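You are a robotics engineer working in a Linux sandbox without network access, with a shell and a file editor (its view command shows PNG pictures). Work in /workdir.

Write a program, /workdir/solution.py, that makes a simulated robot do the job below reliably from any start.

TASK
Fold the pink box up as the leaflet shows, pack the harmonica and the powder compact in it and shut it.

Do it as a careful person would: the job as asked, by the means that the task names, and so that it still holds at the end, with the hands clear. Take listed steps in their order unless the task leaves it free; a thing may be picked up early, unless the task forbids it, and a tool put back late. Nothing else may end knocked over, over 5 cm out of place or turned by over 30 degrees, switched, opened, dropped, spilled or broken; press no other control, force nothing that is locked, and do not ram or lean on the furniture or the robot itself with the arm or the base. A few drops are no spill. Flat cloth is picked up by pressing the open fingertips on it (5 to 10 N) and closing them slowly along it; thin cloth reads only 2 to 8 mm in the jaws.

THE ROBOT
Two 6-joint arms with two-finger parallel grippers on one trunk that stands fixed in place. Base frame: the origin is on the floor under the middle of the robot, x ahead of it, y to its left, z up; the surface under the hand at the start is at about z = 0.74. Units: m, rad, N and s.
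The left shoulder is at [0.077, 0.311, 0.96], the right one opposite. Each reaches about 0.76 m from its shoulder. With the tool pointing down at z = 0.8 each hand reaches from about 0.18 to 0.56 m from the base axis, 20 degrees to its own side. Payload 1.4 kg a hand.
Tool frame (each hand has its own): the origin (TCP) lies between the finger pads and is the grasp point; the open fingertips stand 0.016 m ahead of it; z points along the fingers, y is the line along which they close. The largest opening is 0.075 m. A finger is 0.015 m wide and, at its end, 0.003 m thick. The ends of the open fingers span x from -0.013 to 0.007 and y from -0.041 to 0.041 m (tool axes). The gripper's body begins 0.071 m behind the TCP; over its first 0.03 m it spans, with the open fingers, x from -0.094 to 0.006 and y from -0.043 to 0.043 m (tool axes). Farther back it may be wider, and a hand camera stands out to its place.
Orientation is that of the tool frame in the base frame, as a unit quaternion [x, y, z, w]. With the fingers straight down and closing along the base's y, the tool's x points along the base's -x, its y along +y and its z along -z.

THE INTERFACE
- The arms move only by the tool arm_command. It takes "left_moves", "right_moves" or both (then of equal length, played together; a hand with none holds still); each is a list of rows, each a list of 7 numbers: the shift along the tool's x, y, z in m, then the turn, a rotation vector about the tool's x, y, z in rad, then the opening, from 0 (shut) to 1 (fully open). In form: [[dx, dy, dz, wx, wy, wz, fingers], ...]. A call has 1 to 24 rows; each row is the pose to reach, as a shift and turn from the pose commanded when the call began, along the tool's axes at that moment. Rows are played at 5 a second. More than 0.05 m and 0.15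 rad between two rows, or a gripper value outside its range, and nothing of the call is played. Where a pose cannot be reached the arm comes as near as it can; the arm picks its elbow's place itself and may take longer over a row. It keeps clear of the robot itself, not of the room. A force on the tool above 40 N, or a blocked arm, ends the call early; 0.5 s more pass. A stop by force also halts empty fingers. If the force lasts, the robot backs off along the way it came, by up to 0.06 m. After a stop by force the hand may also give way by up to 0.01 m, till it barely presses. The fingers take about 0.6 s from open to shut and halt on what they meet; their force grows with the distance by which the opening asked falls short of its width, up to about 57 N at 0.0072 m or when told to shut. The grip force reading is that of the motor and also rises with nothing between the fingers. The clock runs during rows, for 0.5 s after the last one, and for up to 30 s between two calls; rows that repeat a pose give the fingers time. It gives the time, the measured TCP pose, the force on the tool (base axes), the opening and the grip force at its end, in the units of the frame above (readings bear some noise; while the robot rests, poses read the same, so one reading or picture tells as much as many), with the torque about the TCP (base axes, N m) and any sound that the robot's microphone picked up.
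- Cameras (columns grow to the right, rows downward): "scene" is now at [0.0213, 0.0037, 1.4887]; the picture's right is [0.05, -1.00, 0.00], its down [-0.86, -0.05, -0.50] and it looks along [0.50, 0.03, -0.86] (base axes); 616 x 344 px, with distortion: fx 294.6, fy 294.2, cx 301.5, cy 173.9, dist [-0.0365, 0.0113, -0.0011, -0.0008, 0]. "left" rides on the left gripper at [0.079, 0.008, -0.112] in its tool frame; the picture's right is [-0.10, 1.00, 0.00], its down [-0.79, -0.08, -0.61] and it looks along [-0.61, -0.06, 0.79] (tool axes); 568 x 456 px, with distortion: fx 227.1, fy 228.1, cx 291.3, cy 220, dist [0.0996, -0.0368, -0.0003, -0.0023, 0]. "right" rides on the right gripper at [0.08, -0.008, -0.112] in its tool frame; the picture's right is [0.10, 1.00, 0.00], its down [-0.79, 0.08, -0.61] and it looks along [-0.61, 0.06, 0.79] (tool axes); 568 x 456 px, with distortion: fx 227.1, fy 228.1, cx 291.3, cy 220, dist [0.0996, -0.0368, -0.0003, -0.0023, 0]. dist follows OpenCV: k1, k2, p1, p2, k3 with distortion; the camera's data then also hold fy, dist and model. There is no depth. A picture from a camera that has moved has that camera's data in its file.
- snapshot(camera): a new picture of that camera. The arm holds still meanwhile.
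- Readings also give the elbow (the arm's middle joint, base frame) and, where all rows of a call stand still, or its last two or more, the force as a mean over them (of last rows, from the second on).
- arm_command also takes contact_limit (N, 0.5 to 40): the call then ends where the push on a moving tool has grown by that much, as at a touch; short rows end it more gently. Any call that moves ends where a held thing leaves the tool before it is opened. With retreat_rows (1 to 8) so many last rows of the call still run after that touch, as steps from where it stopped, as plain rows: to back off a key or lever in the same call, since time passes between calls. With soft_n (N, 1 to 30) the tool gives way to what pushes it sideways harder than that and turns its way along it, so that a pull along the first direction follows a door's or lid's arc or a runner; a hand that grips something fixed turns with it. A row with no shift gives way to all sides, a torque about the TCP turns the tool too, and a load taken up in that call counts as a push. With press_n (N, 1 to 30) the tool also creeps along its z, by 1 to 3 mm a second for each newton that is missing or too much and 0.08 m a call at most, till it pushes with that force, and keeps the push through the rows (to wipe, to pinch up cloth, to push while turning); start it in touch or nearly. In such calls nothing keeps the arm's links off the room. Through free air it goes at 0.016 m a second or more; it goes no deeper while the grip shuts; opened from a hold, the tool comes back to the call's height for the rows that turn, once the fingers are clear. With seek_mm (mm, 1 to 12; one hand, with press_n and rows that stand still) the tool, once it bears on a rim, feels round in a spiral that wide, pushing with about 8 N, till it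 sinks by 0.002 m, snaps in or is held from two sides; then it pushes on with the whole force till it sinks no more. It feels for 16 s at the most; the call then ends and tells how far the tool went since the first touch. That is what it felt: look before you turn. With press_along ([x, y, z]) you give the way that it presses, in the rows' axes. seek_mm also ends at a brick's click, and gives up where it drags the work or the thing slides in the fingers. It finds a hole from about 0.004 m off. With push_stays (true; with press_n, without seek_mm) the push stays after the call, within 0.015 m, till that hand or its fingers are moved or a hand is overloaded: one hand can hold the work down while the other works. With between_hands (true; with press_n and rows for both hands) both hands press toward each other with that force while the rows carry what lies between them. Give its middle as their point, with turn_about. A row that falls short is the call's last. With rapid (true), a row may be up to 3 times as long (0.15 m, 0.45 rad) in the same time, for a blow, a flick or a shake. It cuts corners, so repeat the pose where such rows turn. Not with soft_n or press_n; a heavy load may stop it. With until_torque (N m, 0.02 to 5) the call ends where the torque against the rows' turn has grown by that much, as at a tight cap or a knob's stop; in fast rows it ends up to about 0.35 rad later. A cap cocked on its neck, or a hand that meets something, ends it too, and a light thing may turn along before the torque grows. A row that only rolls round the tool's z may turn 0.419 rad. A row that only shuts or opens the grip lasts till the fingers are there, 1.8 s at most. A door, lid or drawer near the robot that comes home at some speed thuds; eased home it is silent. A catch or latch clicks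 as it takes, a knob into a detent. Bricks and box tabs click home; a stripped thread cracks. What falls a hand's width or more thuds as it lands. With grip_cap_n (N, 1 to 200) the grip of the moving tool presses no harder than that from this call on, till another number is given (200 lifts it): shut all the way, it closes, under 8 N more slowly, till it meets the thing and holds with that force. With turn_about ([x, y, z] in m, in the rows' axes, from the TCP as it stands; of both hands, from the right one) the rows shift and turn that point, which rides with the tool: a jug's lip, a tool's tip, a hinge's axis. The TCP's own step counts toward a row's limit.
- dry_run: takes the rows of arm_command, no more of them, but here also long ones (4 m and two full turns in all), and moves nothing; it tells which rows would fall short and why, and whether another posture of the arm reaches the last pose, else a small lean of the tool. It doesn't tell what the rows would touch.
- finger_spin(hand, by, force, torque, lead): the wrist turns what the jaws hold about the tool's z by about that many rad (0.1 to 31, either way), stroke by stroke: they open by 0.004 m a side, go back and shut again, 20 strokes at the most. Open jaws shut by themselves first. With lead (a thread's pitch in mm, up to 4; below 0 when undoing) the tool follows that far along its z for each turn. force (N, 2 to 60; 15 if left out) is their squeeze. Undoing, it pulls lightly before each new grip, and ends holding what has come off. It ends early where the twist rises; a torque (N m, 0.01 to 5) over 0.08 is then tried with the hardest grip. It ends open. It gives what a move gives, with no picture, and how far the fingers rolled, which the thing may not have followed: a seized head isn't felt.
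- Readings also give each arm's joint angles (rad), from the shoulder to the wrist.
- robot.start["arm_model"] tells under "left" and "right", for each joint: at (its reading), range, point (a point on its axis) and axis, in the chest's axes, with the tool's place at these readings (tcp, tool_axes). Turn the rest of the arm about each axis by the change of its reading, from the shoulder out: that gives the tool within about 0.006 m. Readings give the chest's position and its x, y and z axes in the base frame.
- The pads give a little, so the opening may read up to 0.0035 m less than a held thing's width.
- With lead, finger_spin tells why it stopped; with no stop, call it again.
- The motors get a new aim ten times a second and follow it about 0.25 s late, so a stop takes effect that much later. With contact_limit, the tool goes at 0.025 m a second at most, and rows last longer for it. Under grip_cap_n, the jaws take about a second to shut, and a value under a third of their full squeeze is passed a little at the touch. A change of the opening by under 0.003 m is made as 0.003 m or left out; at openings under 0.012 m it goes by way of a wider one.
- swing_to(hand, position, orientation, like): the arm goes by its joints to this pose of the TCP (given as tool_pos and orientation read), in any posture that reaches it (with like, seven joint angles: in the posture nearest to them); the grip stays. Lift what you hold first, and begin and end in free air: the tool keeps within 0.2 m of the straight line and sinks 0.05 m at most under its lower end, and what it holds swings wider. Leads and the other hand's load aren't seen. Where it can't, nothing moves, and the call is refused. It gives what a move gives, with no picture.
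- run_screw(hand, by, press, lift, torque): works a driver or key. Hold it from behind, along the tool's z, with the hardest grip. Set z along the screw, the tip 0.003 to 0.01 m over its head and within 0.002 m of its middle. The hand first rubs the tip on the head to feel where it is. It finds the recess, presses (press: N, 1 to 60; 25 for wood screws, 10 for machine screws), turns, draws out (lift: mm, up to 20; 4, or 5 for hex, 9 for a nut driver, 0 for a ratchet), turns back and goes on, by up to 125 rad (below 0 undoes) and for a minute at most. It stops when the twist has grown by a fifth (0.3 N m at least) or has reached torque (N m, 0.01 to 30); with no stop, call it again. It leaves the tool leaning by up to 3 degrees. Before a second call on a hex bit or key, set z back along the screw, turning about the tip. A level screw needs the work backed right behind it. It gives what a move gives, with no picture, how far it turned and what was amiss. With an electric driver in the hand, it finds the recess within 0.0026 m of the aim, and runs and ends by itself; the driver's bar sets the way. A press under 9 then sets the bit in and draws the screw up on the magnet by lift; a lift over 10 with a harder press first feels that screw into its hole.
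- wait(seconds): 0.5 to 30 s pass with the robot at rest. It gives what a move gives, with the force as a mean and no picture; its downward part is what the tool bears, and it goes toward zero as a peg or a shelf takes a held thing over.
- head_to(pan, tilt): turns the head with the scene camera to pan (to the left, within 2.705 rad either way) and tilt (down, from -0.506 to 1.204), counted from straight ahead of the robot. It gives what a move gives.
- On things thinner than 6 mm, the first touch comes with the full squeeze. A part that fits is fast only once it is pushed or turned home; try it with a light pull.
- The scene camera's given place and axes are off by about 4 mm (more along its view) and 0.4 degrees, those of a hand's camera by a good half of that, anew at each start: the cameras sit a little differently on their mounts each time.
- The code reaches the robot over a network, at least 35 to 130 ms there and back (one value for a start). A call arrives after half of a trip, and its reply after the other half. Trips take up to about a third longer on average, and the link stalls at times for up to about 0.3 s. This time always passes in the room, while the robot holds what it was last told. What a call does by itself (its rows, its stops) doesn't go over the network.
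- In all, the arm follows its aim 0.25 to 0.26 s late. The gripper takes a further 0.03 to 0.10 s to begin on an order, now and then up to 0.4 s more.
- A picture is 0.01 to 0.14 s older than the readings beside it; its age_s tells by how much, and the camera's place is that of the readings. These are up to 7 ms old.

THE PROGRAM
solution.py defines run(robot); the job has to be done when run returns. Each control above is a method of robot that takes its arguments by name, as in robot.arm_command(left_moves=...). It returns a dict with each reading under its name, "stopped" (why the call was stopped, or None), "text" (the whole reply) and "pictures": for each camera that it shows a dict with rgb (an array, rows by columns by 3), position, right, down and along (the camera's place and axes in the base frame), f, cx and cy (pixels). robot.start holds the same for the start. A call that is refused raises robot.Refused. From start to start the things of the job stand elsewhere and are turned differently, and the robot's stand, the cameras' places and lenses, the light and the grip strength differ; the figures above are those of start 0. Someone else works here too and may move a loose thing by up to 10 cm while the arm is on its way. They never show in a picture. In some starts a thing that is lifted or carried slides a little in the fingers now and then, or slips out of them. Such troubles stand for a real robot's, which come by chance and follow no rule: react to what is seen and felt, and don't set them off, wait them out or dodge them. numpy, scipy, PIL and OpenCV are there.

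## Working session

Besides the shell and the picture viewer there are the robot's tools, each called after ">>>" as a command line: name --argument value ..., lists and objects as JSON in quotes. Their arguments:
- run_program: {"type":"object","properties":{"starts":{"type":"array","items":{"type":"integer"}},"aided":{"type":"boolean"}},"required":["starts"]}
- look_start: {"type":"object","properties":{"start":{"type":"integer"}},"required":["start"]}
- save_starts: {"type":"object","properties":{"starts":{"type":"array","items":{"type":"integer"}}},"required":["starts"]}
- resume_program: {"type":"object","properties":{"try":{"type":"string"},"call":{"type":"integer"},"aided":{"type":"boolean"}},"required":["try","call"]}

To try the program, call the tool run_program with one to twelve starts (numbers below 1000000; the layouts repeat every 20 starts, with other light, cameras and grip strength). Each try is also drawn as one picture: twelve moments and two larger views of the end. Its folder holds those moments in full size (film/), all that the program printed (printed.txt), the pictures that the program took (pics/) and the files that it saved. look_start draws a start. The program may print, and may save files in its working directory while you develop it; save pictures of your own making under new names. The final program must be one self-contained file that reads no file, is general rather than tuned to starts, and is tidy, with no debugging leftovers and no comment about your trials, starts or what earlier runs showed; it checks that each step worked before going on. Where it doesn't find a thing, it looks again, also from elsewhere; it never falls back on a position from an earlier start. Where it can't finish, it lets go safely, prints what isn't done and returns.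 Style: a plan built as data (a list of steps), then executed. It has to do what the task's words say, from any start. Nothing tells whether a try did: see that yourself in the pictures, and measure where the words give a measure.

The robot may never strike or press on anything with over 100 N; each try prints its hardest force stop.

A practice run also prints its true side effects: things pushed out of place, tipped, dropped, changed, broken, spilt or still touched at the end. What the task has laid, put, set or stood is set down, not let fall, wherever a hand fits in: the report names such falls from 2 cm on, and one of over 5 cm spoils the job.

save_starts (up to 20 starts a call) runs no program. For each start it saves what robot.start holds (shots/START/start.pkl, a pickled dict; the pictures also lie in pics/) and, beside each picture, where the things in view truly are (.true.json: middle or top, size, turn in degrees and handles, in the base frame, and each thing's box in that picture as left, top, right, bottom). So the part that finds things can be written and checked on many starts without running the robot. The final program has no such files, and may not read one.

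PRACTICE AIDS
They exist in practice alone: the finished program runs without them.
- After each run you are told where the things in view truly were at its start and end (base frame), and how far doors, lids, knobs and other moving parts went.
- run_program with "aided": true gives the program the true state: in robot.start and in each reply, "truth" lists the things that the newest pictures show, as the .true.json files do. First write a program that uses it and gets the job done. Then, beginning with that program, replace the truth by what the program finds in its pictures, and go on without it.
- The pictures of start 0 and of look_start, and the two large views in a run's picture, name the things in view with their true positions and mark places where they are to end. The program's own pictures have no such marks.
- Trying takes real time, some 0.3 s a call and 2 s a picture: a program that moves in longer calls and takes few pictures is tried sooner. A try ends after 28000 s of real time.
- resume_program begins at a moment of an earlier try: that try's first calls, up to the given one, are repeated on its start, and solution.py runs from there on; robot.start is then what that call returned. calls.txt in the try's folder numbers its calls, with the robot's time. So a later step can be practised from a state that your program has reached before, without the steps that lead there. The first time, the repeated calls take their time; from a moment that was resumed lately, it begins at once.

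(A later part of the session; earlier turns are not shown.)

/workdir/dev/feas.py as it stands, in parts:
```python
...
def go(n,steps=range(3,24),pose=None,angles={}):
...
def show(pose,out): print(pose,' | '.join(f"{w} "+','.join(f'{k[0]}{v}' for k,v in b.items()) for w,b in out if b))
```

```bash
cd /workdir; cat src/i_lid.py src/j_things.py
```

```text
# ---------------------------------------------------------------- the lid

def front_grip(gap=0.0, press=0.0):
    """Astride the double front wall; the push bears on the floor of the box."""
    return Pose((30, -33, 28), frame(-UP, V), gap, (0, 40, TIP), -press * UP)


def hold_front(job, hand):
    """Pinches the double front wall and presses the box onto the table."""
    around = front_grip(gap=50)
    job.hands.travel(hand, around.shifted(120 * UP))
    job.hands.move(hand, around.shifted(60 * UP))
    job.check(hand)
    job.hands.move(hand, around, mm=14)
    job.hands.move(hand, front_grip(), rest=2)
    if not 6 < job.hands.gap(hand) < 13:
        raise Trouble("the jaws missed the front wall")
    if not is_at(job, job.work_place, 12):
        slide_held(job, hand)
    job.hands.move(hand, job.hands.pose(hand, front_grip().point, job.hands.goal[hand]).but(push=-18 * UP))


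def slide_held(job, hand):
    """Slides the box to its work place by the wall that a hand holds."""
    grip = job.hands.pose(hand, front_grip().point).but(gap=0)
    job.hands.move(hand, grip, carried(grip, *way_to(job, job.work_place)), mm=10, degrees=2.5, rest=1)
    job.belief.reset(PART["box"], job.work_place, (0.01, 0.01, 0.08))
    if not job.look("scene", 16):
        raise Trouble("the box did not follow the hand")


def raise_lid(job, hand):
    """Lifts the back wall and the lid by a wing, which turns between the lightly shut jaws."""
    def grip(back, gap=0.0, lift=0.0):
        angles = {**job.belief.angles(), "back": back, "lid": 0.03 * back, "wing-": 97 - 0.15 * back}
        slant = np.radians(1.05 * back)
        pose = on_panel(angles, "wing-", (-115, 205), (np.cos(slant), -np.sin(slant)), 1, gap)
        return pose.but(push=lift * leaning(-V, 165 - back))

    job.hands.travel(hand, grip(0, 40).shifted(80 * UP))
    job.hands.move(hand, grip(0, 40).shifted(35 * UP))
    job.check(hand)
    job.hands.move(hand, grip(0, 40), mm=14)
    job.hands.move(hand, grip(0), rest=4, grip_cap_n=16)
    job.hands.move(hand, *[grip(back, 0, 2.5) for back in range(0, 65, 16)], mm=14, rest=1)
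    held = job.hands.gap(hand) > 0.8
    job.hands.move(hand, grip(50, 0, 1), grip(32), mm=14)
    job.hands.move(hand, grip(32, 30), back_off(grip(32, 30), 70), mm=14, grip_cap_n=200)
    if not held:
        raise Trouble("the wing slipped from the jaws")
    job.expect("back", 18, 4)
    job.hands.park(hand)
    job.check("scene")


def on_lid(back, lid, lean, ahead=0.0, down=0.0):
    """The shut fingertips on the lid's outer face, pushing toward the front and down."""
    R, t = panel_poses({**dict.fromkeys(CREASES, 0), "back": back, "lid": lid})["lid"]
    return Pose(R @ (15, 246, -1.5) + t, frame(leaning(-V, lean), V), 0, push=-ahead * V - down * UP)


def tip_lid(job, hand):
    """Pushes the back wall upright and the lid over, till the wings are about to go in."""
    def at_edge(back, lean, clear=0.0):
        R, t = panel_poses({**dict.fromkeys(CREASES, 0), "back": back})["lid"]
        return Pose(R @ (15, 282 + clear, 0) + t, frame(leaning(-V, lean), V), 0, (0, -10, TIP - 22))

    back = job.angle("back")
    job.hands.travel(hand, at_edge(back, 22, 35).shifted(80 * UP))
    job.hands.move(hand, at_edge(back, 22, 0).shifted(35 * V), at_edge(back, 30), mm=14)
    job.hands.move(hand, at_edge(back + 12, 38), at_edge(45, 48), mm=14)
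    job.hands.move(hand, on_lid(60, 3, 55, 0.8, -0.5), on_lid(75, 4, 55, 1.2, -0.3), on_lid(90, 9, 55, 1.6, 0),
                   on_lid(90, 20, 52, 1.8, 0.3), on_lid(90, 28, 50, 1.6, 0.5), mm=14, rest=1)


def brace(lean, gap, height, ahead=1.3):
    """The outer fingertip against the front wall, the inner one clear of it."""
    return Pose((30, -78, height), frame(leaning(V, lean), V), gap, (0, -gap / 2, TIP), ahead * V)


def lower_lid(job, hand):
    """Lowers the lid while the other hand braces the box and tucks the flap in, and presses it home."""
    hands, helper, braced = job.hands, OTHER[hand], brace(55, 27, 47)
    hands.move(helper, brace(0, 10, 28).but(gap=0))
    hands.move(helper, brace(0, 10, 28), brace(0, 22, 34), brace(10, 27, 45), braced, mm=6, degrees=5)
    halfway = on_lid(90, 50, 48, 1.6, 2)
    hands.move(hand, on_lid(90, 37, 50, 2.1, 1.6), halfway, mm=6, rest=1)
    sag = hands.pose(hand).at - halfway.at
    slid = (hands.pose(helper, braced.point).at - braced.at) * V

    def lowered(lid, lean, ahead, down):
        pose = on_lid(90, lid, lean, ahead, down)
        return pose.but(at=pose.at + slid - sag * UP)

    tuck = Pose(slid + (25, -55, 90), braced.axes, 0, push=1.5 * V)
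    hands.move(hand, lowered(56, 47, 1.2, 2.2), mm=6)
    hands.move(helper, back_off(braced, 44), tuck.shifted(-50 * V), mm=10)
    hands.move(hand, lowered(64, 46, 1.1, 2.4), mm=6, rest=1)
    hands.move(helper, tuck, mm=5, rest=1)
    hands.move(hand, lowered(69, 45, 1.3, 2.7), mm=5)
    hands.move(helper, tuck.but(at=tuck.at - (0, 3, 14)), mm=5)
    hands.move(hand, lowered(76, 44, 1.5, 3), mm=5, rest=1)
    hands.move(helper, tuck.shifted((0, -55, 0)))
    hands.move(hand, lowered(88, 40, 1.5, 4), mm=5, rest=1)
    hands.move(hand, on_lid(90, 90, 40, 2, 12), rest=2)
    hands.move(hand, on_lid(90, 90, 40), on_lid(90, 90, 40).shifted(60 * UP), mm=8)


def shut_lid(job, hand):
    """Shuts the lid, takes the hands away and looks whether it stays shut."""
    tip_lid(job, hand)
    lower_lid(job, hand)
    job.hold = None
    for arm in (OTHER[hand], hand):
        job.hands.park(arm)
    for name, angle, sigma in (("back", 88, 2), ("lid", 88, 8), ("flap", 88, 1)):
        job.expect(name, angle, sigma)
    job.belief.loosen(PART["box"], (0.01, 0.017, 0.07))
    if not (job.look("scene", 16) and job.angle("lid") > 80 and job.shows("lid", 70)):
        for name, angle in (("back", 20), ("lid", 20), ("flap", 70)):
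            job.expect(name, angle, 8)
        raise Trouble("the lid does not stay shut")


# ---------------------------------------------------------------- the things to pack

FINE_CELL = 0.0015


def harmonica_regions(along, across):
    return (along < 43) & (across < 10), (along < 68) & (across < 32) & ((along > 50) | (across > 15))


def compact_regions(along, across):
    radius = np.hypot(along, across)
    return (radius > 16) & (radius < 24), (radius > 29) & (radius < 46)


def mean_over(image, region):
    """The mean of an image over a region, for each place of the region within it."""
    return cv2.matchTemplate(image, (region / region.sum()).astype(np.float32), cv2.TM_CCORR)


@dataclass(frozen=True)
class Thing:
    """A thing to pack: its size (mm), how it looks, the hand that takes it, and its berth and heading in the box.

    `mark` maps its top's colour in a view; `regions` gives where that colour is and the ground around it."""
    name: str
    length: float
    width: float
    height: float
    mark: object
    regions: object
    hand: str
    berth: tuple
    heading: np.ndarray

    @property
    def round(self):
        return self.length == self.width

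    def seek(self, view, camera, centre, half, least=0.57):
        """Its (x, y, yaw) within a rectangle, or None if nothing scores `least`; camera is the view's true place."""
        points = level_grid(centre, np.add(half, 0.072), FINE_CELL, self.height / 1000)
        marks = view.from_above(self.mark(view), camera, points)
        ground = view.from_above(abs(view.card_or_wood), camera, points) * (1 - marks)
        x, y = np.mgrid[-47:48, -47:48] * FINE_CELL * 1000

        def match(yaw):
            along, across = np.cos(yaw) * x + np.sin(yaw) * y, np.cos(yaw) * y - np.sin(yaw) * x
            top, around = self.regions(abs(along), abs(across))
            free = np.minimum(mean_over(ground, around & (across > 0)), mean_over(ground, around & (across < 0)))
            scores = gaussian_filter(mean_over(marks, top) * free, 1.0)
            i, j = np.unravel_index(scores.argmax(), scores.shape)
            return scores[i, j], *points[i + 47, j + 47, :2], yaw

        best = match(0.0)
        for turns in () if self.round else (np.arange(0.15, np.pi, 0.15), np.arange(-0.12, 0.13, 0.03)):
            best = max(best, *map(match, best[3] + turns))
        return np.array(best[1:]) if best[0] > least else None


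HARMONICA = Thing("harmonica", 102, 27, 19, View.steel, harmonica_regions, "left", (0, 29), U)
COMPACT = Thing("powder compact", 56, 56, 17, View.enamel, compact_regions, "right", (0, -25), V)
THINGS = (HARMONICA, COMPACT)
# How high over the ground the fingertips hold a thing (mm), and how hard (N).
GRIP_HEIGHT, GRIP_FORCE = 4.5, 24
# The height (mm) that large things on the table are taken to have.
CLUTTER_HEIGHT = 80


def locate(job, thing):
    for view in head_views(job):
        place = thing.seek(view, job.viewpoint(), (0.45, 0.03), (0.27, 0.44))
        if place is not None:
            return place
    raise Trouble(f"the {thing.name} is not to be seen")


def map_cells(points):
    """Row and column, in the map of the table, of points in the base frame."""
    return (points[..., :2] - MAP_POINTS[0, 0, :2]) / MAP_CELL


def clutter_map(job):
    """The cells in which the last picture shows something else than table or card."""
    view = job.sight[1]
    other = view.from_above(view.card_or_wood == 0, job.viewpoint()) > 0.5
    return cv2.morphologyEx(other.astype(np.uint8), cv2.MORPH_OPEN, np.ones((4, 4)))


def card_edges(job):
    """Points on the edges of the box as it is folded now, in box axes."""
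    poses = panel_poses(job.belief.angles()).values()
    R, t = (np.array([pose[i] for pose in poses])[EDGE_PANEL] for i in (0, 1))
    return np.einsum("nij,nj->ni", R, EDGE_POINT) + t


def height_map(job):
    """How high (mm) a hand had better stay over each cell, for the box and the large things in the last picture."""
    large = cv2.morphologyEx(clutter_map(job), cv2.MORPH_OPEN, np.ones((17, 17)))
    heights, edges, (B, centre) = large * float(CLUTTER_HEIGHT), card_edges(job), job.belief.box()
    cells = np.clip(np.round(map_cells(centre + edges @ B.T / 1000)), 0, np.subtract(heights.shape, 1))
    np.maximum.at(heights, tuple(cells.astype(int).T), edges[:, 2])
    return 8 + grey_dilation(heights, structure=-12 * np.maximum(np.hypot(*np.mgrid[-6:7, -6:7]) - 1, 0))


def hand_outline(gap):
    """Points on the underside of the fingers, of the gripper's body and of the camera, in tool axes."""
    fingers = [(x, side * (gap / 2 + FINGER + 0.36 * (TIP - z) * (x > 0)), z) for side in (-1, 1)
               for z, back in ((0, -20), (-15, -35), (-30, -55), (-36, -75), (-42, -94)) for x in (6, back)]
    body = [(x, y, -55) for x in (6, -44, -94) for y in (-43, 0, 43)]
    return np.array(fingers + body + [(x, y, -100) for x in (62, 100) for y in (-21, 21)])


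@dataclass(frozen=True)
class Grasp:
    """A way to hold a thing that lies at (x, y, yaw): the fingers lean by `pitch` to the heading, by `roll` to its left."""
    thing: Thing
    place: np.ndarray
    heading: np.ndarray
    pitch: float
    roll: float = 0

    def axes(self, heading):
        return turn(heading, np.radians(self.roll)) @ frame(leaning(heading, self.pitch), np.cross(UP, heading))

    def pose(self, job, spare=0.0):
        """The jaws about the thing, so many mm wider than it."""
        along = turn(UP, self.place[2])[:, 0]
        axes = self.axes(self.heading if self.thing.round else along * np.sign(along @ self.heading))
        gap = min(self.thing.width + spare, WIDE)
        height = GRIP_HEIGHT + gap / 2 * abs(axes[2, 1])
        return job.on_table(np.r_[self.place[:2], TABLE + height / 1000], axes, gap=gap, point=(-2, 0, TIP))

    def crowding(self, job, heights):
        """How deep (mm) the hand dips into a map of heights, with a little more for its lean."""
        pose, (B, centre) = self.pose(job, 32), job.belief.box()
        points = pose.at + (hand_outline(pose.gap) - pose.point) @ pose.axes.T
        dips = map_coordinates(heights, map_cells(centre + points @ B.T / 1000).T, order=1) - points[:, 2]
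        return max(dips.max(), 0) + 0.05 * self.pitch + 0.2 * abs(self.roll)


def best_grasp(job, thing, place, heights, pitches=(8, 16, 24)):
    """The grasp that the arm reaches and that keeps the hand off what stands around."""
    yaws = np.radians(range(0, 360, 20)) if thing.round else place[2] + np.array([0, np.pi])
    grasps = [Grasp(thing, place, turn(UP, yaw)[:, 0], pitch, roll) for yaw in yaws for pitch in pitches
              for roll in ((0,) if thing.round else range(-21, 22, 7))]
    costs, best, least = [grasp.crowding(job, heights) for grasp in grasps], None, np.inf
    for i in np.argsort(costs):
        if costs[i] < least:
            pose = grasps[i].pose(job)
            cost = costs[i] + 3 * job.hands.strain(thing.hand, pose) + job.hands.strain(thing.hand, pose.shifted(130 * UP)) / 3
            best, least = (grasps[i], cost) if cost < least else (best, least)
    return best


def holds(job, thing):
    return abs(job.hands.gap(thing.hand) - thing.width) < 10


def check_held(job, thing):
    if not holds(job, thing):
        raise Trouble(f"the {thing.name} is not in the jaws")


def look_closely(job, grasp):
    """Where a hand that hovers over a grasp sees the thing: plainly and anywhere near, or partly hidden and in place."""
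    thing = grasp.thing
    view, camera = job.snap(thing.hand), job.viewpoint()
    place = thing.seek(view, camera, grasp.place[:2], (0.11, 0.11))
    return thing.seek(view, camera, grasp.place[:2], (0.025, 0.025), 0.3) if place is None else place


def take(job, thing, place, heights):
    """Looks at a thing from close by, till it is right under the hand, and grips it."""
    hands, hand, grasp = job.hands, thing.hand, best_grasp(job, thing, place, heights)
    for _ in range(4):
        above = hands.raised(hand, grasp.pose(job, 50), 125)
        hands.travel(hand, above)
        hands.move(hand, hands.raised(hand, grasp.pose(job, 50), 65), mm=14, rest=2)
        place = look_closely(job, grasp)
        if place is None:
            raise Trouble(f"the {thing.name} is not where it was")
        if np.linalg.norm(place[:2] - grasp.place[:2]) < 0.02 and abs(np.sin(place[2] - grasp.place[2])) < 0.3:
            break
        hands.move(hand, above)
        grasp = best_grasp(job, thing, place, heights)
    else:
        raise Trouble(f"the {thing.name} does not stay put")
    grasp = replace(grasp, place=place)
    around, grip = grasp.pose(job, 32), grasp.pose(job).but(gap=0)
    hands.move(hand, around.shifted(24 * UP), mm=14)
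    hands.learn_trim(hand)
    hands.move(hand, around, mm=6)
    hands.move(hand, grip.but(gap=thing.width + 4), grip, rest=3, grip_cap_n=GRIP_FORCE)
    check_held(job, thing)
    job.taken = job.unsettled = grasp


def carry(job, pose):
    """Lifts what was taken clear of the box and the clutter, and brings it over a pose."""
    hands, thing = job.hands, job.taken.thing
    here, height = hands.pose(thing.hand, pose.point).but(gap=0), 30 + max(card_edges(job)[:, 2].max(), CLUTTER_HEIGHT)
    hands.move(thing.hand, *[hands.raised(thing.hand, here, share * (height - here.at[2])) for share in (0.2, 1)], mm=14)
    check_held(job, thing)
    hands.travel(thing.hand, hands.raised(thing.hand, pose.but(gap=0), height))
    check_held(job, thing)


def set_down(job, pose):
    """Lowers what was taken till it lies, lets go of it and takes the hand up."""
    hands, thing, pose = job.hands, job.taken.thing, pose.but(gap=0)
    hand, free = thing.hand, pose.but(gap=thing.width + 14)
    hands.move(hand, pose.shifted(16 * UP), mm=14)
    hands.learn_trim(hand)
    check_held(job, thing)
    hands.move(hand, pose.but(push=-1.5 * UP), mm=4, rest=1)
    hands.move(hand, free.but(gap=thing.width), free, rest=2, grip_cap_n=200)
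    job.taken = job.unsettled = None
    hands.move(hand, free.shifted(30 * UP), hands.raised(hand, free, 110), mm=14)


def put_back(job):
    """Lays a thing that is still in the jaws where it was taken."""
    if job.taken and holds(job, job.taken.thing):
        carry(job, job.taken.pose(job))
        set_down(job, job.taken.pose(job))
    job.taken = None


def is_packed(job, thing, place):
    """Whether a thing lies within the box, out of the way of the wings and the flap."""
    B, centre = job.belief.box()
    half = (thing.length - thing.width) / 2 * B.T @ turn(UP, place[2])[:, 0]
    extent = abs(B.T @ (np.r_[place[:2], TABLE] - centre) * 1000 - 2 * V) + abs(half) + thing.width / 2
    return extent[0] < 72 and extent[1] < 64


def pack(job, thing):
    """Lays a thing in its berth. One that has slipped into the box is taken up again and set down."""
    place, slipped, job.unsettled = locate(job, thing), job.unsettled, None
    if is_packed(job, thing, place) and not slipped:
        return
    job.check("scene")
    take(job, thing, place, height_map(job))
    berth = Pose((*thing.berth, CARD + GRIP_HEIGHT), replace(job.taken, roll=0).axes(thing.heading), 0, (-2, 0, TIP))
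    carry(job, berth)
    job.hands.move(thing.hand, berth.shifted(88 * UP))
    job.check(thing.hand)
    set_down(job, berth)
    job.hands.park(thing.hand)
    job.check("scene")
    if not is_packed(job, thing, locate(job, thing)):
        raise Trouble(f"the {thing.name} does not lie in the box")


# ---------------------------------------------------------------- room to work

def clearance(taken):
    """The distance in mm from each cell of a map to the nearest taken one."""
    return cv2.distanceTransform((taken == 0).astype(np.uint8), cv2.DIST_L2, 5) * MAP_CELL * 1000


def middle_of_table(job):
    """The y halfway between whatever stands to the left and to the right of the box."""
    x, y = MAP_POINTS[:, 0, 0], MAP_POINTS[0, :, 1]
    blocked = median_filter(clutter_map(job)[(x > 0.48) & (x < 0.62)].mean(0), 25) > 0.55
    centre = job.belief.mean[1]
    return (y[blocked & (y > centre)].min(initial=0.5) + y[blocked & (y < centre)].max(initial=-0.5)) / 2


def swept_map(job, goal):
    """The cells that the box covers at a goal, and those that it crosses on its way there."""
    start, covers = job.belief.mean[PART["box"]], []
    for share in np.linspace(0, 1, 9):
        x, y, yaw = start + share * np.r_[goal[:2] - start[:2], way_to(job, goal)[1]]
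        covers.append(np.zeros(MAP_POINTS.shape[:2], np.uint8))
        for name, (R, t) in panel_poses(job.belief.angles()).items():
            corners = (np.pad(PANELS[name][3][0], ((0, 0), (0, 1))) @ R.T + t) @ turn(UP, yaw).T / 1000 + (x, y, 0)
            cv2.fillConvexPoly(covers[-1], np.round(map_cells(corners)[:, ::-1]).astype(np.int32), 1)
    return covers[-1] | (np.max(covers, 0) & (clearance(covers[0]) > 6))


def free_spot(job, thing, place):
    """Where to put a thing that is in the way of the box's next move; None if it may stay."""
    def room(distances, spots):
        half = (thing.length - thing.width) / 2000 * np.stack([np.cos(spots[:, 2]), np.sin(spots[:, 2])], 1)
        return np.min([map_coordinates(distances, map_cells(spots[:, :2] + k * half).T, order=1)
                       for k in (-1, 0, 1)], 0) - thing.width / 2

    from_box = clearance(swept_map(job, job.work_place))
    if room(from_box, place[None])[0] > 18:
        return None
    clutter = clutter_map(job) & (np.linalg.norm(MAP_POINTS[..., :2] - place[:2], axis=2) > thing.length / 2000 + 0.02)
    spots = np.array([(*point[:2], yaw) for point in level_grid(place[:2], (0.16, 0.16), 0.008).reshape(-1, 3)
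                      for yaw in np.radians([0, 45, 90, 135])])
    reach = np.linalg.norm(spots[:, :2] - job.belief.arms[thing.hand].points[0][:2], axis=1)
    lack = np.maximum(28 - room(from_box, spots), 0) + 0.6 * np.maximum(45 - room(clearance(clutter), spots), 0)
    cost = lack + 400 * np.maximum(reach - 0.55, 0) + 50 * np.linalg.norm(spots[:, :2] - place[:2], axis=1)
    return spots[np.argmin(cost + 1000 * (spots[:, 0] < 0.45))]


def make_room(job, place, drift):
    """Chooses the box's next work place and sets aside what is in its way.

    The place is (x, y, yaw in degrees), and drifts so much for each m that the table's middle lies to the left."""
    next(head_views(job))
    job.work_place = (place + np.clip(middle_of_table(job), -0.07, 0.14) * np.array(drift)) * (1, 1, np.pi / 180)
    for thing in THINGS:
        for _ in range(3):
            place = locate(job, thing)
            spot = free_spot(job, thing, place)
            if spot is None:
                break
            heights = height_map(job)
            take(job, thing, place, heights)
            pose = best_grasp(job, thing, spot, heights, [job.taken.pitch]).pose(job)
            carry(job, pose)
            set_down(job, pose)
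```

```bash
cd /workdir; sed -n 68,100p src/h_fold.py; cat dev/mk.sh; cat dev/y1.py; ls dev
```

```text
        raise Trouble("the box does not slide to where it can be worked on")


class Crease:
    """The crease of a panel whose parent lies flat, as a hand that closes its jaws along `jaws` works it."""

    def __init__(self, name, along, jaws):
        (u, v), (du, dv) = PANELS[name][1:3]
        self.name, self.out, self.jaws = name, np.array([du, dv, 0.0]), np.array(jaws, float)
        self.hinge = np.array([u, along, CARD / 2] if du else [along, v, CARD / 2])
        self.width = max(np.dot(corner - self.hinge[:2], (du, dv)) for corner in PANELS[name][3][0])
        self.outer = np.sign(np.dot(self.jaws, self.out))

    def axes(self, tilt):
        return frame(leaning(self.out, tilt), self.jaws)

    def on_outside(self, angle, radius):
        """A point on the panel's outer face when it stands at this angle."""
        return self.hinge + radius * leaning(self.out, 90 + angle) + CARD / 2 * leaning(self.out, angle)

    def hover(self, angle=0):
        """Open jaws over the panel, from where the hand's camera sees it."""
        return self.astride(-3, WIDE, 12).shifted((45 + 0.6 * angle) * UP)

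    def astride(self, tilt, gap, inset, press=0.0):
        """The inner fingertip presses on the card, so far inside the crease."""
        return Pose(self.hinge - inset * self.out + CARD / 2 * UP, self.axes(tilt), gap,
                    (0, -self.outer * (gap / 2 + FINGER), TIP), -press * UP)

    def by_edge(self, angle, press=0.0, gap=None):
        """The panel's edge lies a little way up the outer pad; the inner fingertip lies on its face."""
        slant = np.radians(min(angle, 90))
        if gap is None:
#!/bin/bash
cd /workdir; cat src/*.py dev/wrap.py "$@" > solution.py
ATTEMPTS=2; MAXCALLS=600
def run(robot): dev_run(robot)
ang.py
cam.py
clean_099.py
clear.py
col.py
drop.py
e1.py
e10.py
e11.py
e12.py
e13.py
e14.py
e2.py
e3.py
e4.py
e5.py
e6.py
e7.py
e8.py
e9.py
ed.py
feas.py
fit0.py
fitcol.py
kin.py
lg.sh
lib0.py
lib1.py
lib2.py
load.py
mc.py
mc.sh
mk.sh
mock.py
off.py
p.sh
pk.sh
redo.py
seeks.py
show.py
wrap.py
x1.py
x2.py
x3.py
x4.py
x5.py
y1.py
y2.py
```

```bash
cd /workdir; export OMP_NUM_THREADS=1; dev/mk.sh dev/y1.py; cd dev; timeout 500 python -c "
from feas import *
G['MAXCALLS']=1e9
for n in (0,7):
    show(n,go(n,range(3,24)))
" 2>&1 | tail -20
```

```text
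0 21 h-49,m-38 | 22 h-106,m-102
7 5 c14,s-7 | 7 c14 | 10 m-12 | 13 c-11 | 14 c-7,a12 | 21 h-22,m-11 | 22 h-109,m-105
```

```bash
cd /workdir; cat src/*.py > solution.py; cp solution.py dev/clean_107.py; python -c "import ast;ast.parse(open('solution.py').read())"; python -m pyflakes solution.py 2>&1 | head; wc solution.py
```

```text
python3.13: No module named pyflakes
 1802 10780 86199 solution.py
```

>>> run_program --starts '[120,123,127,128,131,133,134,135,136,137,138,139]'

```text
start 120: the program ran to its end; ended at 725 s after 415 calls; force stops 0; side effects: none; picture: runs/107_start120/film.png
truly, at the start (base frame, m): pink box middle [0.389, -0.023, 0.741], turned 36.0 degrees; harmonica middle [0.61, 0.224, 0.749], turned -73.0 degrees; pink box inside top [0.388, -0.022, 0.743], turned 36.0 degrees; powder compact middle [0.628, -0.155, 0.748], turned -79.0 degrees; cedar ring middle [0.385, 0.505, 0.79], turned -81.0 degrees; cedar block middle [0.345, -0.435, 0.779], turned -73.0 degrees; folded orange t-shirt middle [0.386, 0.51, 0.771], turned -89.0 degrees; folded red t-shirt middle [0.385, 0.502, 0.75], turned -91.0 degrees; brush middle [0.42, -0.435, 0.784], turned -88.0 degrees; folded grey shorts middle [0.386, -0.432, 0.763], turned -89.0 degrees; folded black shorts middle [0.373, -0.442, 0.747], turned -91.0 degrees; pink box lid flap middle [0.21, 0.222, 0.741], turned to 0.0 degrees (shut 90.0, open 0.0); pink box right lid wing middle [0.345, 0.206, 0.741], turned to 0.0 degrees (shut 90.0, open 0.0); pink box left front ear middle [0.36, -0.171, 0.741], turned to -0.0 degrees (shut 90.0, open 0.0); pink box lid middle [0.267, 0.144, 0.741], turned to -0.0 degrees (shut 90.0, open 0.0); blue shorts middle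 [0.621, 0.48, 0.775], its own corners (two of the hem, then the upper outer ends) [[0.572, 0.496, 0.745], [0.614, 0.38, 0.745], [0.655, 0.428, 0.745], [0.652, 0.473, 0.745]], the middle of its top edge [0.715, 0.509, 0.749], 26% lying open
truly, at the end (base frame, m): pink box middle [0.372, -0.044, 0.741], turned -6.0 degrees; harmonica middle [0.371, -0.017, 0.752], turned -6.0 degrees; cedar block middle [0.345, -0.435, 0.779], turned -73.0 degrees; brush middle [0.42, -0.435, 0.784], turned -88.0 degrees; folded grey shorts middle [0.386, -0.432, 0.763], turned -89.0 degrees; cedar ring middle [0.385, 0.505, 0.79], turned -81.0 degrees; folded black shorts middle [0.373, -0.442, 0.747], turned -91.0 degrees; folded orange t-shirt middle [0.386, 0.51, 0.771], turned -89.0 degrees; folded red t-shirt middle [0.385, 0.502, 0.75], turned -91.0 degrees; pink box wall top middle [0.365, -0.117, 0.801], turned to 89.9 degrees (shut 90.0, open 0.0); pink box front wall middle [0.364, -0.12, 0.771], turned to 89.5 degrees (shut 90.0, open 0.0); pink box left front ear middle [0.313, -0.111, 0.771], turned to 89.6 degrees (shut 90.0, open 0.0); pink box inner wall middle [0.365, -0.113, 0.771], turned to 89.5 degrees (shut 90.0, open 0.0); pink box lid flap middle [0.365, -0.108, 0.775], turned to 87.4 degrees (shut 90.0, open 0.0); pink box lid middle [0.373, -0.037, 0.8], turned to 92.4 degrees (shut 90.0, open 0.0); green t-shirt middle [0.62, -0.401, 0.776], its own corners (two of the hem, then the upper outer ends) [[0.541, -0.405, 0.745], [0.613, -0.397, 0.745], [0.669, -0.499, 0.745], [0.565, -0.324, 0.745]], the middle of its top edge [0.704, -0.424, 0.749], 21% lying open
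truly, parts that move: pink box lid flap turns from 90 (shut) to 0 (open) degrees: 0 at the start, 0 to 137.3 on the way, 87.4 at the end; pink box right lid wing turns from 90 (shut) to 0 (open) degrees: 0 at the start, 0 to 172 on the way, 98 at the end; pink box left front ear turns from 90 (shut) to 0 (open) degrees: -0 at the start, -33.5 to 162.8 on the way, 89.6 at the end; pink box lid turns from 90 (shut) to 0 (open) degrees: -0 at the start, -3.8 to 93 on the way, 92.4 at the end; pink box left side turns from 90 (shut) to 0 (open) degrees: 0 at the start, 0 to 150.8 on the way, 89.7 at the end; pink box inner wall turns from 90 (shut) to 0 (open) degrees: -0 at the start, -0 to 103.7 on the way, 89.5 at the end; pink box right back ear turns from 90 (shut) to 0 (open) degrees: 0 at the start, -33.5 to 172 on the way, 89.5 at the end; pink box back wall turns from 90 (shut) to 0 (open) degrees: -0 at the start, -1.7 to 90.4 on the way, 87.9 at the end
The box is folded, packed and shut.

start 123: the program ran to its end; ended at 710 s after 422 calls; force stops 0; side effects: none; picture: runs/107_start123/film.png
truly, at the start (base frame, m): pink box middle [0.347, -0.032, 0.741], turned -8.0 degrees; harmonica middle [0.588, 0.159, 0.749], turned -125.0 degrees; pink box inside top [0.347, -0.031, 0.743], turned -8.0 degrees; powder compact middle [0.582, -0.267, 0.748], turned -119.0 degrees; cedar ring middle [0.335, 0.405, 0.79], turned -81.0 degrees; folded orange t-shirt middle [0.336, 0.41, 0.771], turned -89.0 degrees; folded red t-shirt middle [0.335, 0.402, 0.75], turned -91.0 degrees; cedar block middle [0.295, -0.535, 0.779], turned -73.0 degrees; brush middle [0.37, -0.535, 0.784], turned -88.0 degrees; folded grey shorts middle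 [0.336, -0.532, 0.763], turned -89.0 degrees; folded black shorts middle [0.323, -0.542, 0.747], turned -91.0 degrees; pink box lid flap middle [0.389, 0.268, 0.741], turned to 0.0 degrees (shut 90.0, open 0.0); pink box left lid wing middle [0.278, 0.19, 0.741], turned to 0.0 degrees (shut 90.0, open 0.0); blue shorts middle [0.571, 0.38, 0.775], its own corners (two of the hem, then the upper outer ends) [[0.522, 0.396, 0.745], [0.564, 0.28, 0.745], [0.605, 0.328, 0.745], [0.602, 0.373, 0.745]], the middle of its top edge [0.665, 0.409, 0.749], 26% lying open; tub middle [0.567, 0.38, 0.777], turned -90.0 degrees; pink box lid middle [0.376, 0.173, 0.741], turned to 0.0 degrees (shut 90.0, open 0.0)
truly, at the end (base frame, m): pink box middle [0.376, -0.14, 0.741], turned -4.0 degrees; harmonica middle [0.378, -0.116, 0.752], turned 175.0 degrees; powder compact middle [0.372, -0.167, 0.751], turned -12.0 degrees; cedar ring middle [0.335, 0.405, 0.79], turned -81.0 degrees; folded orange t-shirt middle [0.336, 0.41, 0.771], turned -89.0 degrees; folded red t-shirt middle [0.335, 0.402, 0.75], turned -91.0 degrees; pink box wall top middle [0.37, -0.214, 0.801], turned to 90.0 degrees (shut 90.0, open 0.0); pink box left front ear middle [0.318, -0.209, 0.771], turned to 89.6 degrees (shut 90.0, open 0.0); pink box front wall middle [0.37, -0.217, 0.771], turned to 89.5 degrees (shut 90.0, open 0.0); cedar block middle [0.295, -0.535, 0.779], turned -73.0 degrees; pink box inner wall middle [0.37, -0.21, 0.771], turned to 89.3 degrees (shut 90.0, open 0.0); pink box lid flap middle [0.371, -0.205, 0.774], turned to 87.3 degrees (shut 90.0, open 0.0); brush middle [0.37, -0.535, 0.784], turned -88.0 degrees; folded grey shorts middle [0.336, -0.532, 0.763], turned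 -89.0 degrees; folded black shorts middle [0.323, -0.542, 0.747], turned -91.0 degrees; pink box lid middle [0.376, -0.133, 0.8], turned to 92.5 degrees (shut 90.0, open 0.0)
truly, parts that move: pink box lid flap turns from 90 (shut) to 0 (open) degrees: 0 at the start, 0 to 140 on the way, 87.3 at the end; pink box left lid wing turns from 90 (shut) to 0 (open) degrees: 0 at the start, 0 to 172 on the way, 91.4 at the end; pink box lid turns from 90 (shut) to 0 (open) degrees: 0 at the start, -4.2 to 93.3 on the way, 92.5 at the end; pink box inner wall turns from 90 (shut) to 0 (open) degrees: -0 at the start, -0 to 105.4 on the way, 89.3 at the end; pink box wall top turns from 90 (shut) to 0 (open) degrees: -0 at the start, -0.4 to 97.5 on the way, 90 at the end; pink box front wall turns from 90 (shut) to 0 (open) degrees: -0 at the start, -1.5 to 90.7 on the way, 89.5 at the end; pink box back wall turns from 90 (shut) to 0 (open) degrees: -0 at the start, -2 to 90.5 on the way, 87.9 at the end; pink box left back ear turns from 90 (shut) to 0 (open) degrees: 0 at the start, -35.8 to 172.1 on the way, 89.6 at the end
Trouble while trying to make room for the blank: the harmonica is not to be seen
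The box is folded, packed and shut.

start 127: the program ran to its end; ended at 721 s after 411 calls; force stops 0; side effects: none; picture: runs/107_start127/film.png
truly, at the start (base frame, m): pink box middle [0.341, 0.164, 0.741], turned 8.0 degrees; harmonica middle [0.581, 0.31, 0.749], turned -76.0 degrees; pink box inside top [0.341, 0.165, 0.743], turned 8.0 degrees; powder compact middle [0.593, -0.073, 0.748], turned -75.0 degrees; cedar block middle [0.295, -0.335, 0.779], turned -73.0 degrees; brush middle [0.37, -0.335, 0.784], turned -88.0 degrees; folded grey shorts middle [0.336, -0.332, 0.763], turned -89.0 degrees; folded black shorts middle [0.323, -0.342, 0.747], turned -91.0 degrees; cedar ring middle [0.335, 0.605, 0.79], turned -81.0 degrees; folded orange t-shirt middle [0.336, 0.61, 0.771], turned -89.0 degrees; pink box lid flap middle [0.3, 0.465, 0.741], turned to 0.0 degrees (shut 90.0, open 0.0); folded red t-shirt middle [0.335, 0.602, 0.75], turned -91.0 degrees; pink box left lid wing middle [0.214, 0.359, 0.741], turned to 0.0 degrees (shut 90.0, open 0.0); pink box lid middle [0.313, 0.369, 0.741], turned to 0.0 degrees (shut 90.0, open 0.0); green t-shirt middle [0.57, -0.301, 0.776], its own corners (two of the hem, then the upper outer ends) [[0.491, -0.305, 0.745], [0.563, -0.297, 0.745], [0.619, -0.399, 0.745], [0.515, -0.224, 0.745]], the middle of its top edge [0.654, -0.324, 0.749], 21% lying open; white tray middle [0.567, -0.31, 0.765], turned -90.0 degrees
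truly, at the end (base frame, m): pink box middle [0.365, 0.02, 0.741], turned -3.0 degrees; harmonica middle [0.362, 0.048, 0.752], turned -4.0 degrees; cedar block middle [0.295, -0.335, 0.779], turned -73.0 degrees; brush middle [0.37, -0.335, 0.784], turned -88.0 degrees; folded grey shorts middle [0.336, -0.332, 0.763], turned -89.0 degrees; folded black shorts middle [0.323, -0.342, 0.747], turned -91.0 degrees; cedar ring middle [0.335, 0.605, 0.79], turned -81.0 degrees; folded orange t-shirt middle [0.336, 0.61, 0.771], turned -89.0 degrees; folded red t-shirt middle [0.335, 0.602, 0.75], turned -91.0 degrees; pink box left back ear middle [0.317, 0.097, 0.771], turned to 89.9 degrees (shut 90.0, open 0.0); green t-shirt middle [0.57, -0.301, 0.776], its own corners (two of the hem, then the upper outer ends) [[0.491, -0.305, 0.745], [0.563, -0.297, 0.745], [0.619, -0.399, 0.745], [0.515, -0.224, 0.745]], the middle of its top edge [0.654, -0.324, 0.749], 21% lying open; pink box back wall middle [0.37, 0.098, 0.771], turned to 87.9 degrees (shut 90.0, open 0.0); white tray middle [0.567, -0.31, 0.765], turned -90.0 degrees; pink box wall top middle [0.361, -0.053, 0.8], turned to 90.9 degrees (shut 90.0, open 0.0); pink box right back ear middle [0.422, 0.091, 0.771], turned to 89.5 degrees (shut 90.0, open 0.0); pink box front wall middle [0.361, -0.056, 0.771], turned to 89.5 degrees (shut 90.0, open 0.0)
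truly, parts that move: pink box lid flap turns from 90 (shut) to 0 (open) degrees: 0 at the start, 0 to 137.9 on the way, 87.3 at the end; pink box left lid wing turns from 90 (shut) to 0 (open) degrees: 0 at the start, 0 to 172 on the way, 91.9 at the end; pink box lid turns from 90 (shut) to 0 (open) degrees: 0 at the start, -5.1 to 93.6 on the way, 92.5 at the end; pink box right lid wing turns from 90 (shut) to 0 (open) degrees: 0 at the start, 0 to 172 on the way, 97.6 at the end; pink box back wall turns from 90 (shut) to 0 (open) degrees: -0 at the start, -5.6 to 90.4 on the way, 87.9 at the end; pink box left back ear turns from 90 (shut) to 0 (open) degrees: 0 at the start, -33.2 to 172.1 on the way, 89.9 at the end; pink box right back ear turns from 90 (shut) to 0 (open) degrees: 0 at the start, -29.9 to 172 on the way, 89.5 at the end; pink box front wall turns from 90 (shut) to 0 (open) degrees: -0 at the start, -1.3 to 90.5 on the way, 89.5 at the end
The box is folded, packed and shut.

start 128: the program ran to its end; ended at 706 s after 406 calls; force stops 0; side effects: none; picture: runs/107_start128/film.png
truly, at the start (base frame, m): pink box middle [0.368, -0.034, 0.741], turned 27.0 degrees; harmonica middle [0.581, 0.255, 0.749], turned -178.0 degrees; pink box inside top [0.367, -0.032, 0.743], turned 27.0 degrees; powder compact middle [0.563, -0.15, 0.748], turned -111.0 degrees; cedar ring middle [0.335, 0.505, 0.79], turned -81.0 degrees; folded orange t-shirt middle [0.336, 0.51, 0.771], turned -89.0 degrees; folded red t-shirt middle [0.335, 0.502, 0.75], turned -91.0 degrees; pink box left front ear middle [0.315, -0.175, 0.741], turned to -0.0 degrees (shut 90.0, open 0.0); pink box wall top middle [0.431, -0.158,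 0.741], turned to -0.0 degrees (shut 90.0, open 0.0); pink box front wall middle [0.416, -0.128, 0.741], turned to -0.0 degrees (shut 90.0, open 0.0); pink box inner wall middle [0.445, -0.187, 0.741], turned to -0.0 degrees (shut 90.0, open 0.0); pink box left side middle [0.269, -0.084, 0.741], turned to -0.0 degrees (shut 90.0, open 0.0); pink box right front ear middle [0.513, -0.075, 0.741], turned to -0.0 degrees (shut 90.0, open 0.0); brush middle [0.37, -0.435, 0.784], turned -88.0 degrees; folded grey shorts middle [0.336, -0.432, 0.763], turned -89.0 degrees; cedar block middle [0.295, -0.435, 0.779], turned -73.0 degrees
truly, at the end (base frame, m): pink box middle [0.375, -0.063, 0.741], turned -5.0 degrees; harmonica middle [0.376, -0.033, 0.752], turned 176.0 degrees; powder compact middle [0.369, -0.096, 0.751], turned -67.0 degrees; cedar block middle [0.295, -0.435, 0.779], turned -73.0 degrees; brush middle [0.37, -0.435, 0.784], turned -88.0 degrees; folded grey shorts middle [0.336, -0.432, 0.763], turned -89.0 degrees; cedar ring middle [0.335, 0.505, 0.79], turned -81.0 degrees; folded black shorts middle [0.323, -0.442, 0.747], turned -91.0 degrees; folded orange t-shirt middle [0.336, 0.51, 0.771], turned -89.0 degrees; folded red t-shirt middle [0.335, 0.502, 0.75], turned -91.0 degrees; pink box wall top middle [0.37, -0.137, 0.801], turned to 83.6 degrees (shut 90.0, open 0.0); pink box left front ear middle [0.317, -0.132, 0.771], turned to 89.6 degrees (shut 90.0, open 0.0); pink box front wall middle [0.369, -0.14, 0.771], turned to 89.6 degrees (shut 90.0, open 0.0); pink box inner wall middle [0.37, -0.133, 0.772], turned to 95.6 degrees (shut 90.0, open 0.0); pink box lid flap middle [0.37, -0.128, 0.775], turned to 87.7 degrees (shut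 90.0, open 0.0); green t-shirt middle [0.57, -0.401, 0.776], its own corners (two of the hem, then the upper outer ends) [[0.491, -0.405, 0.745], [0.563, -0.397, 0.745], [0.619, -0.499, 0.745], [0.515, -0.324, 0.745]], the middle of its top edge [0.654, -0.424, 0.749], 21% lying open
truly, parts that move: pink box left front ear turns from 90 (shut) to 0 (open) degrees: -0 at the start, -35.6 to 162.2 on the way, 89.6 at the end; pink box wall top turns from 90 (shut) to 0 (open) degrees: -0 at the start, -0.4 to 97.7 on the way, 83.6 at the end; pink box front wall turns from 90 (shut) to 0 (open) degrees: -0 at the start, -1.2 to 90.5 on the way, 89.6 at the end; pink box inner wall turns from 90 (shut) to 0 (open) degrees: -0 at the start, -0 to 99.7 on the way, 95.6 at the end; pink box left side turns from 90 (shut) to 0 (open) degrees: -0 at the start, -0 to 151.4 on the way, 89.7 at the end; pink box right front ear turns from 90 (shut) to 0 (open) degrees: -0 at the start, -32.6 to 159 on the way, 89.6 at the end; pink box lid flap turns from 90 (shut) to 0 (open) degrees: 0 at the start, 0 to 142.9 on the way, 87.7 at the end; pink box right lid wing turns from 90 (shut) to 0 (open) degrees: 0 at the start, 0 to 172 on the way, 98.1 at the end
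The box is folded, packed and shut.

start 131: the program ran to its end; ended at 814 s after 456 calls; force stops 0; side effects: none; picture: runs/107_start131/film.png
truly, at the start (base frame, m): pink box middle [0.334, 0.03, 0.741], turned -5.0 degrees; harmonica middle [0.569, 0.133, 0.749], turned 43.0 degrees; pink box inside top [0.334, 0.032, 0.743], turned -5.0 degrees; powder compact middle [0.578, -0.184, 0.748], turned -107.0 degrees; cedar ring middle [0.335, 0.455, 0.79], turned -81.0 degrees; folded orange t-shirt middle [0.336, 0.46, 0.771], turned -89.0 degrees; cedar block middle [0.295, -0.485, 0.779], turned -73.0 degrees; folded red t-shirt middle [0.335, 0.452, 0.75], turned -91.0 degrees; brush middle [0.37, -0.485, 0.784], turned -88.0 degrees; folded grey shorts middle [0.336, -0.482, 0.763], turned -89.0 degrees; folded black shorts middle [0.323, -0.492, 0.747], turned -91.0 degrees; pink box lid flap middle [0.358, 0.333, 0.741], turned to 0.0 degrees (shut 90.0, open 0.0); pink box left lid wing middle [0.252, 0.248, 0.741], turned to 0.0 degrees (shut 90.0, open 0.0); pink box lid middle [0.351, 0.237, 0.741], turned to -0.0 degrees (shut 90.0, open 0.0); pink box right lid wing middle [0.45, 0.233, 0.741], turned to 0.0 degrees (shut 90.0, open 0.0); blue shorts middle [0.571, 0.43, 0.775], its own corners (two of the hem, then the upper outer ends) [[0.522, 0.446, 0.745], [0.564, 0.33, 0.745], [0.605, 0.378, 0.745], [0.602, 0.423, 0.745]], the middle of its top edge [0.665, 0.459, 0.749], 26% lying open
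truly, at the end (base frame, m): pink box middle [0.376, -0.097, 0.741], turned -5.0 degrees; harmonica middle [0.376, -0.068, 0.752], turned -5.0 degrees; cedar ring middle [0.335, 0.455, 0.79], turned -81.0 degrees; cedar block middle [0.295, -0.485, 0.779], turned -73.0 degrees; folded orange t-shirt middle [0.336, 0.46, 0.771], turned -89.0 degrees; brush middle [0.37, -0.485, 0.784], turned -88.0 degrees; folded grey shorts middle [0.336, -0.482, 0.763], turned -89.0 degrees; folded red t-shirt middle [0.335, 0.452, 0.75], turned -91.0 degrees; folded black shorts middle [0.323, -0.492, 0.747], turned -91.0 degrees; pink box wall top middle [0.37, -0.171, 0.801], turned to 89.8 degrees (shut 90.0, open 0.0); pink box left front ear middle [0.318, -0.166, 0.771], turned to 89.6 degrees (shut 90.0, open 0.0); pink box front wall middle [0.369, -0.174, 0.771], turned to 89.5 degrees (shut 90.0, open 0.0); pink box inner wall middle [0.37, -0.167, 0.771], turned to 89.5 degrees (shut 90.0, open 0.0); pink box lid flap middle [0.37, -0.162, 0.775], turned to 87.6 degrees (shut 90.0, open 0.0); pink box lid middle [0.376, -0.09, 0.8], turned to 92.2 degrees (shut 90.0, open 0.0); pink box left lid wing middle [0.3, -0.087, 0.778], turned to 91.7 degrees (shut 90.0, open 0.0)
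truly, parts that move: pink box lid flap turns from 90 (shut) to 0 (open) degrees: 0 at the start, 0 to 141 on the way, 87.6 at the end; pink box left lid wing turns from 90 (shut) to 0 (open) degrees: 0 at the start, 0 to 172 on the way, 91.7 at the end; pink box lid turns from 90 (shut) to 0 (open) degrees: -0 at the start, -3.9 to 93.6 on the way, 92.2 at the end; pink box right lid wing turns from 90 (shut) to 0 (open) degrees: 0 at the start, 0 to 172 on the way, 98.1 at the end; pink box inner wall turns from 90 (shut) to 0 (open) degrees: 0 at the start, 0 to 109.3 on the way, 89.5 at the end; pink box wall top turns from 90 (shut) to 0 (open) degrees: 0 at the start, -0.3 to 97.9 on the way, 89.8 at the end; pink box back wall turns from 90 (shut) to 0 (open) degrees: 0 at the start, -1.1 to 90.5 on the way, 87.9 at the end; pink box left back ear turns from 90 (shut) to 0 (open) degrees: 0 at the start, -35.9 to 172.1 on the way, 90.3 at the end
The box is folded, packed and shut.

start 133: the program ran to its end; ended at 676 s after 404 calls; force stops 0; side effects: none; picture: runs/107_start133/film.png
truly, at the start (base frame, m): pink box middle [0.373, -0.081, 0.741], turned 12.0 degrees; harmonica middle [0.581, 0.203, 0.749], turned 152.0 degrees; pink box inside top [0.373, -0.08, 0.743], turned 12.0 degrees; powder compact middle [0.572, -0.249, 0.748], turned -73.0 degrees; cedar block middle [0.295, -0.485, 0.779], turned -73.0 degrees; brush middle [0.37, -0.485, 0.784], turned -88.0 degrees; cedar ring middle [0.335, 0.455, 0.79], turned -81.0 degrees; folded grey shorts middle [0.336, -0.482, 0.763], turned -89.0 degrees; folded black shorts middle [0.323, -0.492, 0.747], turned -91.0 degrees; folded orange t-shirt middle [0.336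, 0.46, 0.771], turned -89.0 degrees; folded red t-shirt middle [0.335, 0.452, 0.75], turned -91.0 degrees; pink box lid flap middle [0.309, 0.215, 0.741], turned to 0.0 degrees (shut 90.0, open 0.0); green t-shirt middle [0.57, -0.451, 0.776], its own corners (two of the hem, then the upper outer ends) [[0.491, -0.455, 0.745], [0.563, -0.447, 0.745], [0.619, -0.549, 0.745], [0.515, -0.374, 0.745]], the middle of its top edge [0.654, -0.474, 0.749], 21% lying open; white tray middle [0.567, -0.46, 0.765], turned -90.0 degrees; blue shorts middle [0.571, 0.43, 0.775], its own corners (two of the hem, then the upper outer ends) [[0.522, 0.446, 0.745], [0.564, 0.33, 0.745], [0.605, 0.379, 0.745], [0.602, 0.423, 0.745]], the middle of its top edge [0.665, 0.459, 0.749], 26% lying open; tub middle [0.567, 0.43, 0.777], turned -90.0 degrees
truly, at the end (base frame, m): pink box middle [0.373, -0.106, 0.741], turned -6.0 degrees; harmonica middle [0.581, 0.203, 0.749], turned 152.0 degrees; pink box inside top [0.374, -0.104, 0.743], turned -6.0 degrees; powder compact middle [0.572, -0.249, 0.748], turned -73.0 degrees; cedar ring middle [0.335, 0.455, 0.79], turned -81.0 degrees; cedar block middle [0.295, -0.485, 0.779], turned -73.0 degrees; folded orange t-shirt middle [0.336, 0.46, 0.771], turned -89.0 degrees; brush middle [0.37, -0.485, 0.784], turned -88.0 degrees; folded grey shorts middle [0.336, -0.482, 0.763], turned -89.0 degrees; folded red t-shirt middle [0.335, 0.452, 0.75], turned -91.0 degrees; folded black shorts middle [0.323, -0.492, 0.747], turned -91.0 degrees; pink box lid flap middle [0.402, 0.157, 0.84], turned to 68.8 degrees (shut 90.0, open 0.0); pink box wall top middle [0.366, -0.179, 0.801], turned to 89.6 degrees (shut 90.0, open 0.0); pink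 box front wall middle [0.365, -0.182, 0.771], turned to 89.5 degrees (shut 90.0, open 0.0); pink box inner wall middle [0.366, -0.175, 0.771], turned to 89.7 degrees (shut 90.0, open 0.0); pink box right front ear middle [0.418, -0.185, 0.771], turned to 89.6 degrees (shut 90.0, open 0.0)
truly, parts that move: pink box lid flap turns from 90 (shut) to 0 (open) degrees: 0 at the start, 0 to 140.5 on the way, 68.8 at the end; pink box left front ear turns from 90 (shut) to 0 (open) degrees: -0 at the start, -33.6 to 162.6 on the way, 89.6 at the end; pink box inner wall turns from 90 (shut) to 0 (open) degrees: -0 at the start, -0 to 108.2 on the way, 89.7 at the end; pink box wall top turns from 90 (shut) to 0 (open) degrees: -0 at the start, -0.5 to 96.5 on the way, 89.6 at the end; pink box front wall turns from 90 (shut) to 0 (open) degrees: -0 at the start, -1.4 to 90.6 on the way, 89.5 at the end; pink box back wall turns from 90 (shut) to 0 (open) degrees: -0 at the start, -2 to 76 on the way, 22 at the end; pink box lid turns from 90 (shut) to 0 (open) degrees: 0 at the start, -7.5 to 14.2 on the way, -1.1 at the end; pink box right back ear turns from 90 (shut) to 0 (open) degrees: 0 at the start, -33.1 to 172.1 on the way, 90 at the end
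Trouble while trying to raise the back wall and the lid: the left arm was stopped: a pose is out of reach
Trouble while trying to raise the back wall and the lid: the left arm was stopped: a pose is out of reach
Trouble while trying to raise the back wall and the lid: the left arm was stopped: a pose is out of reach
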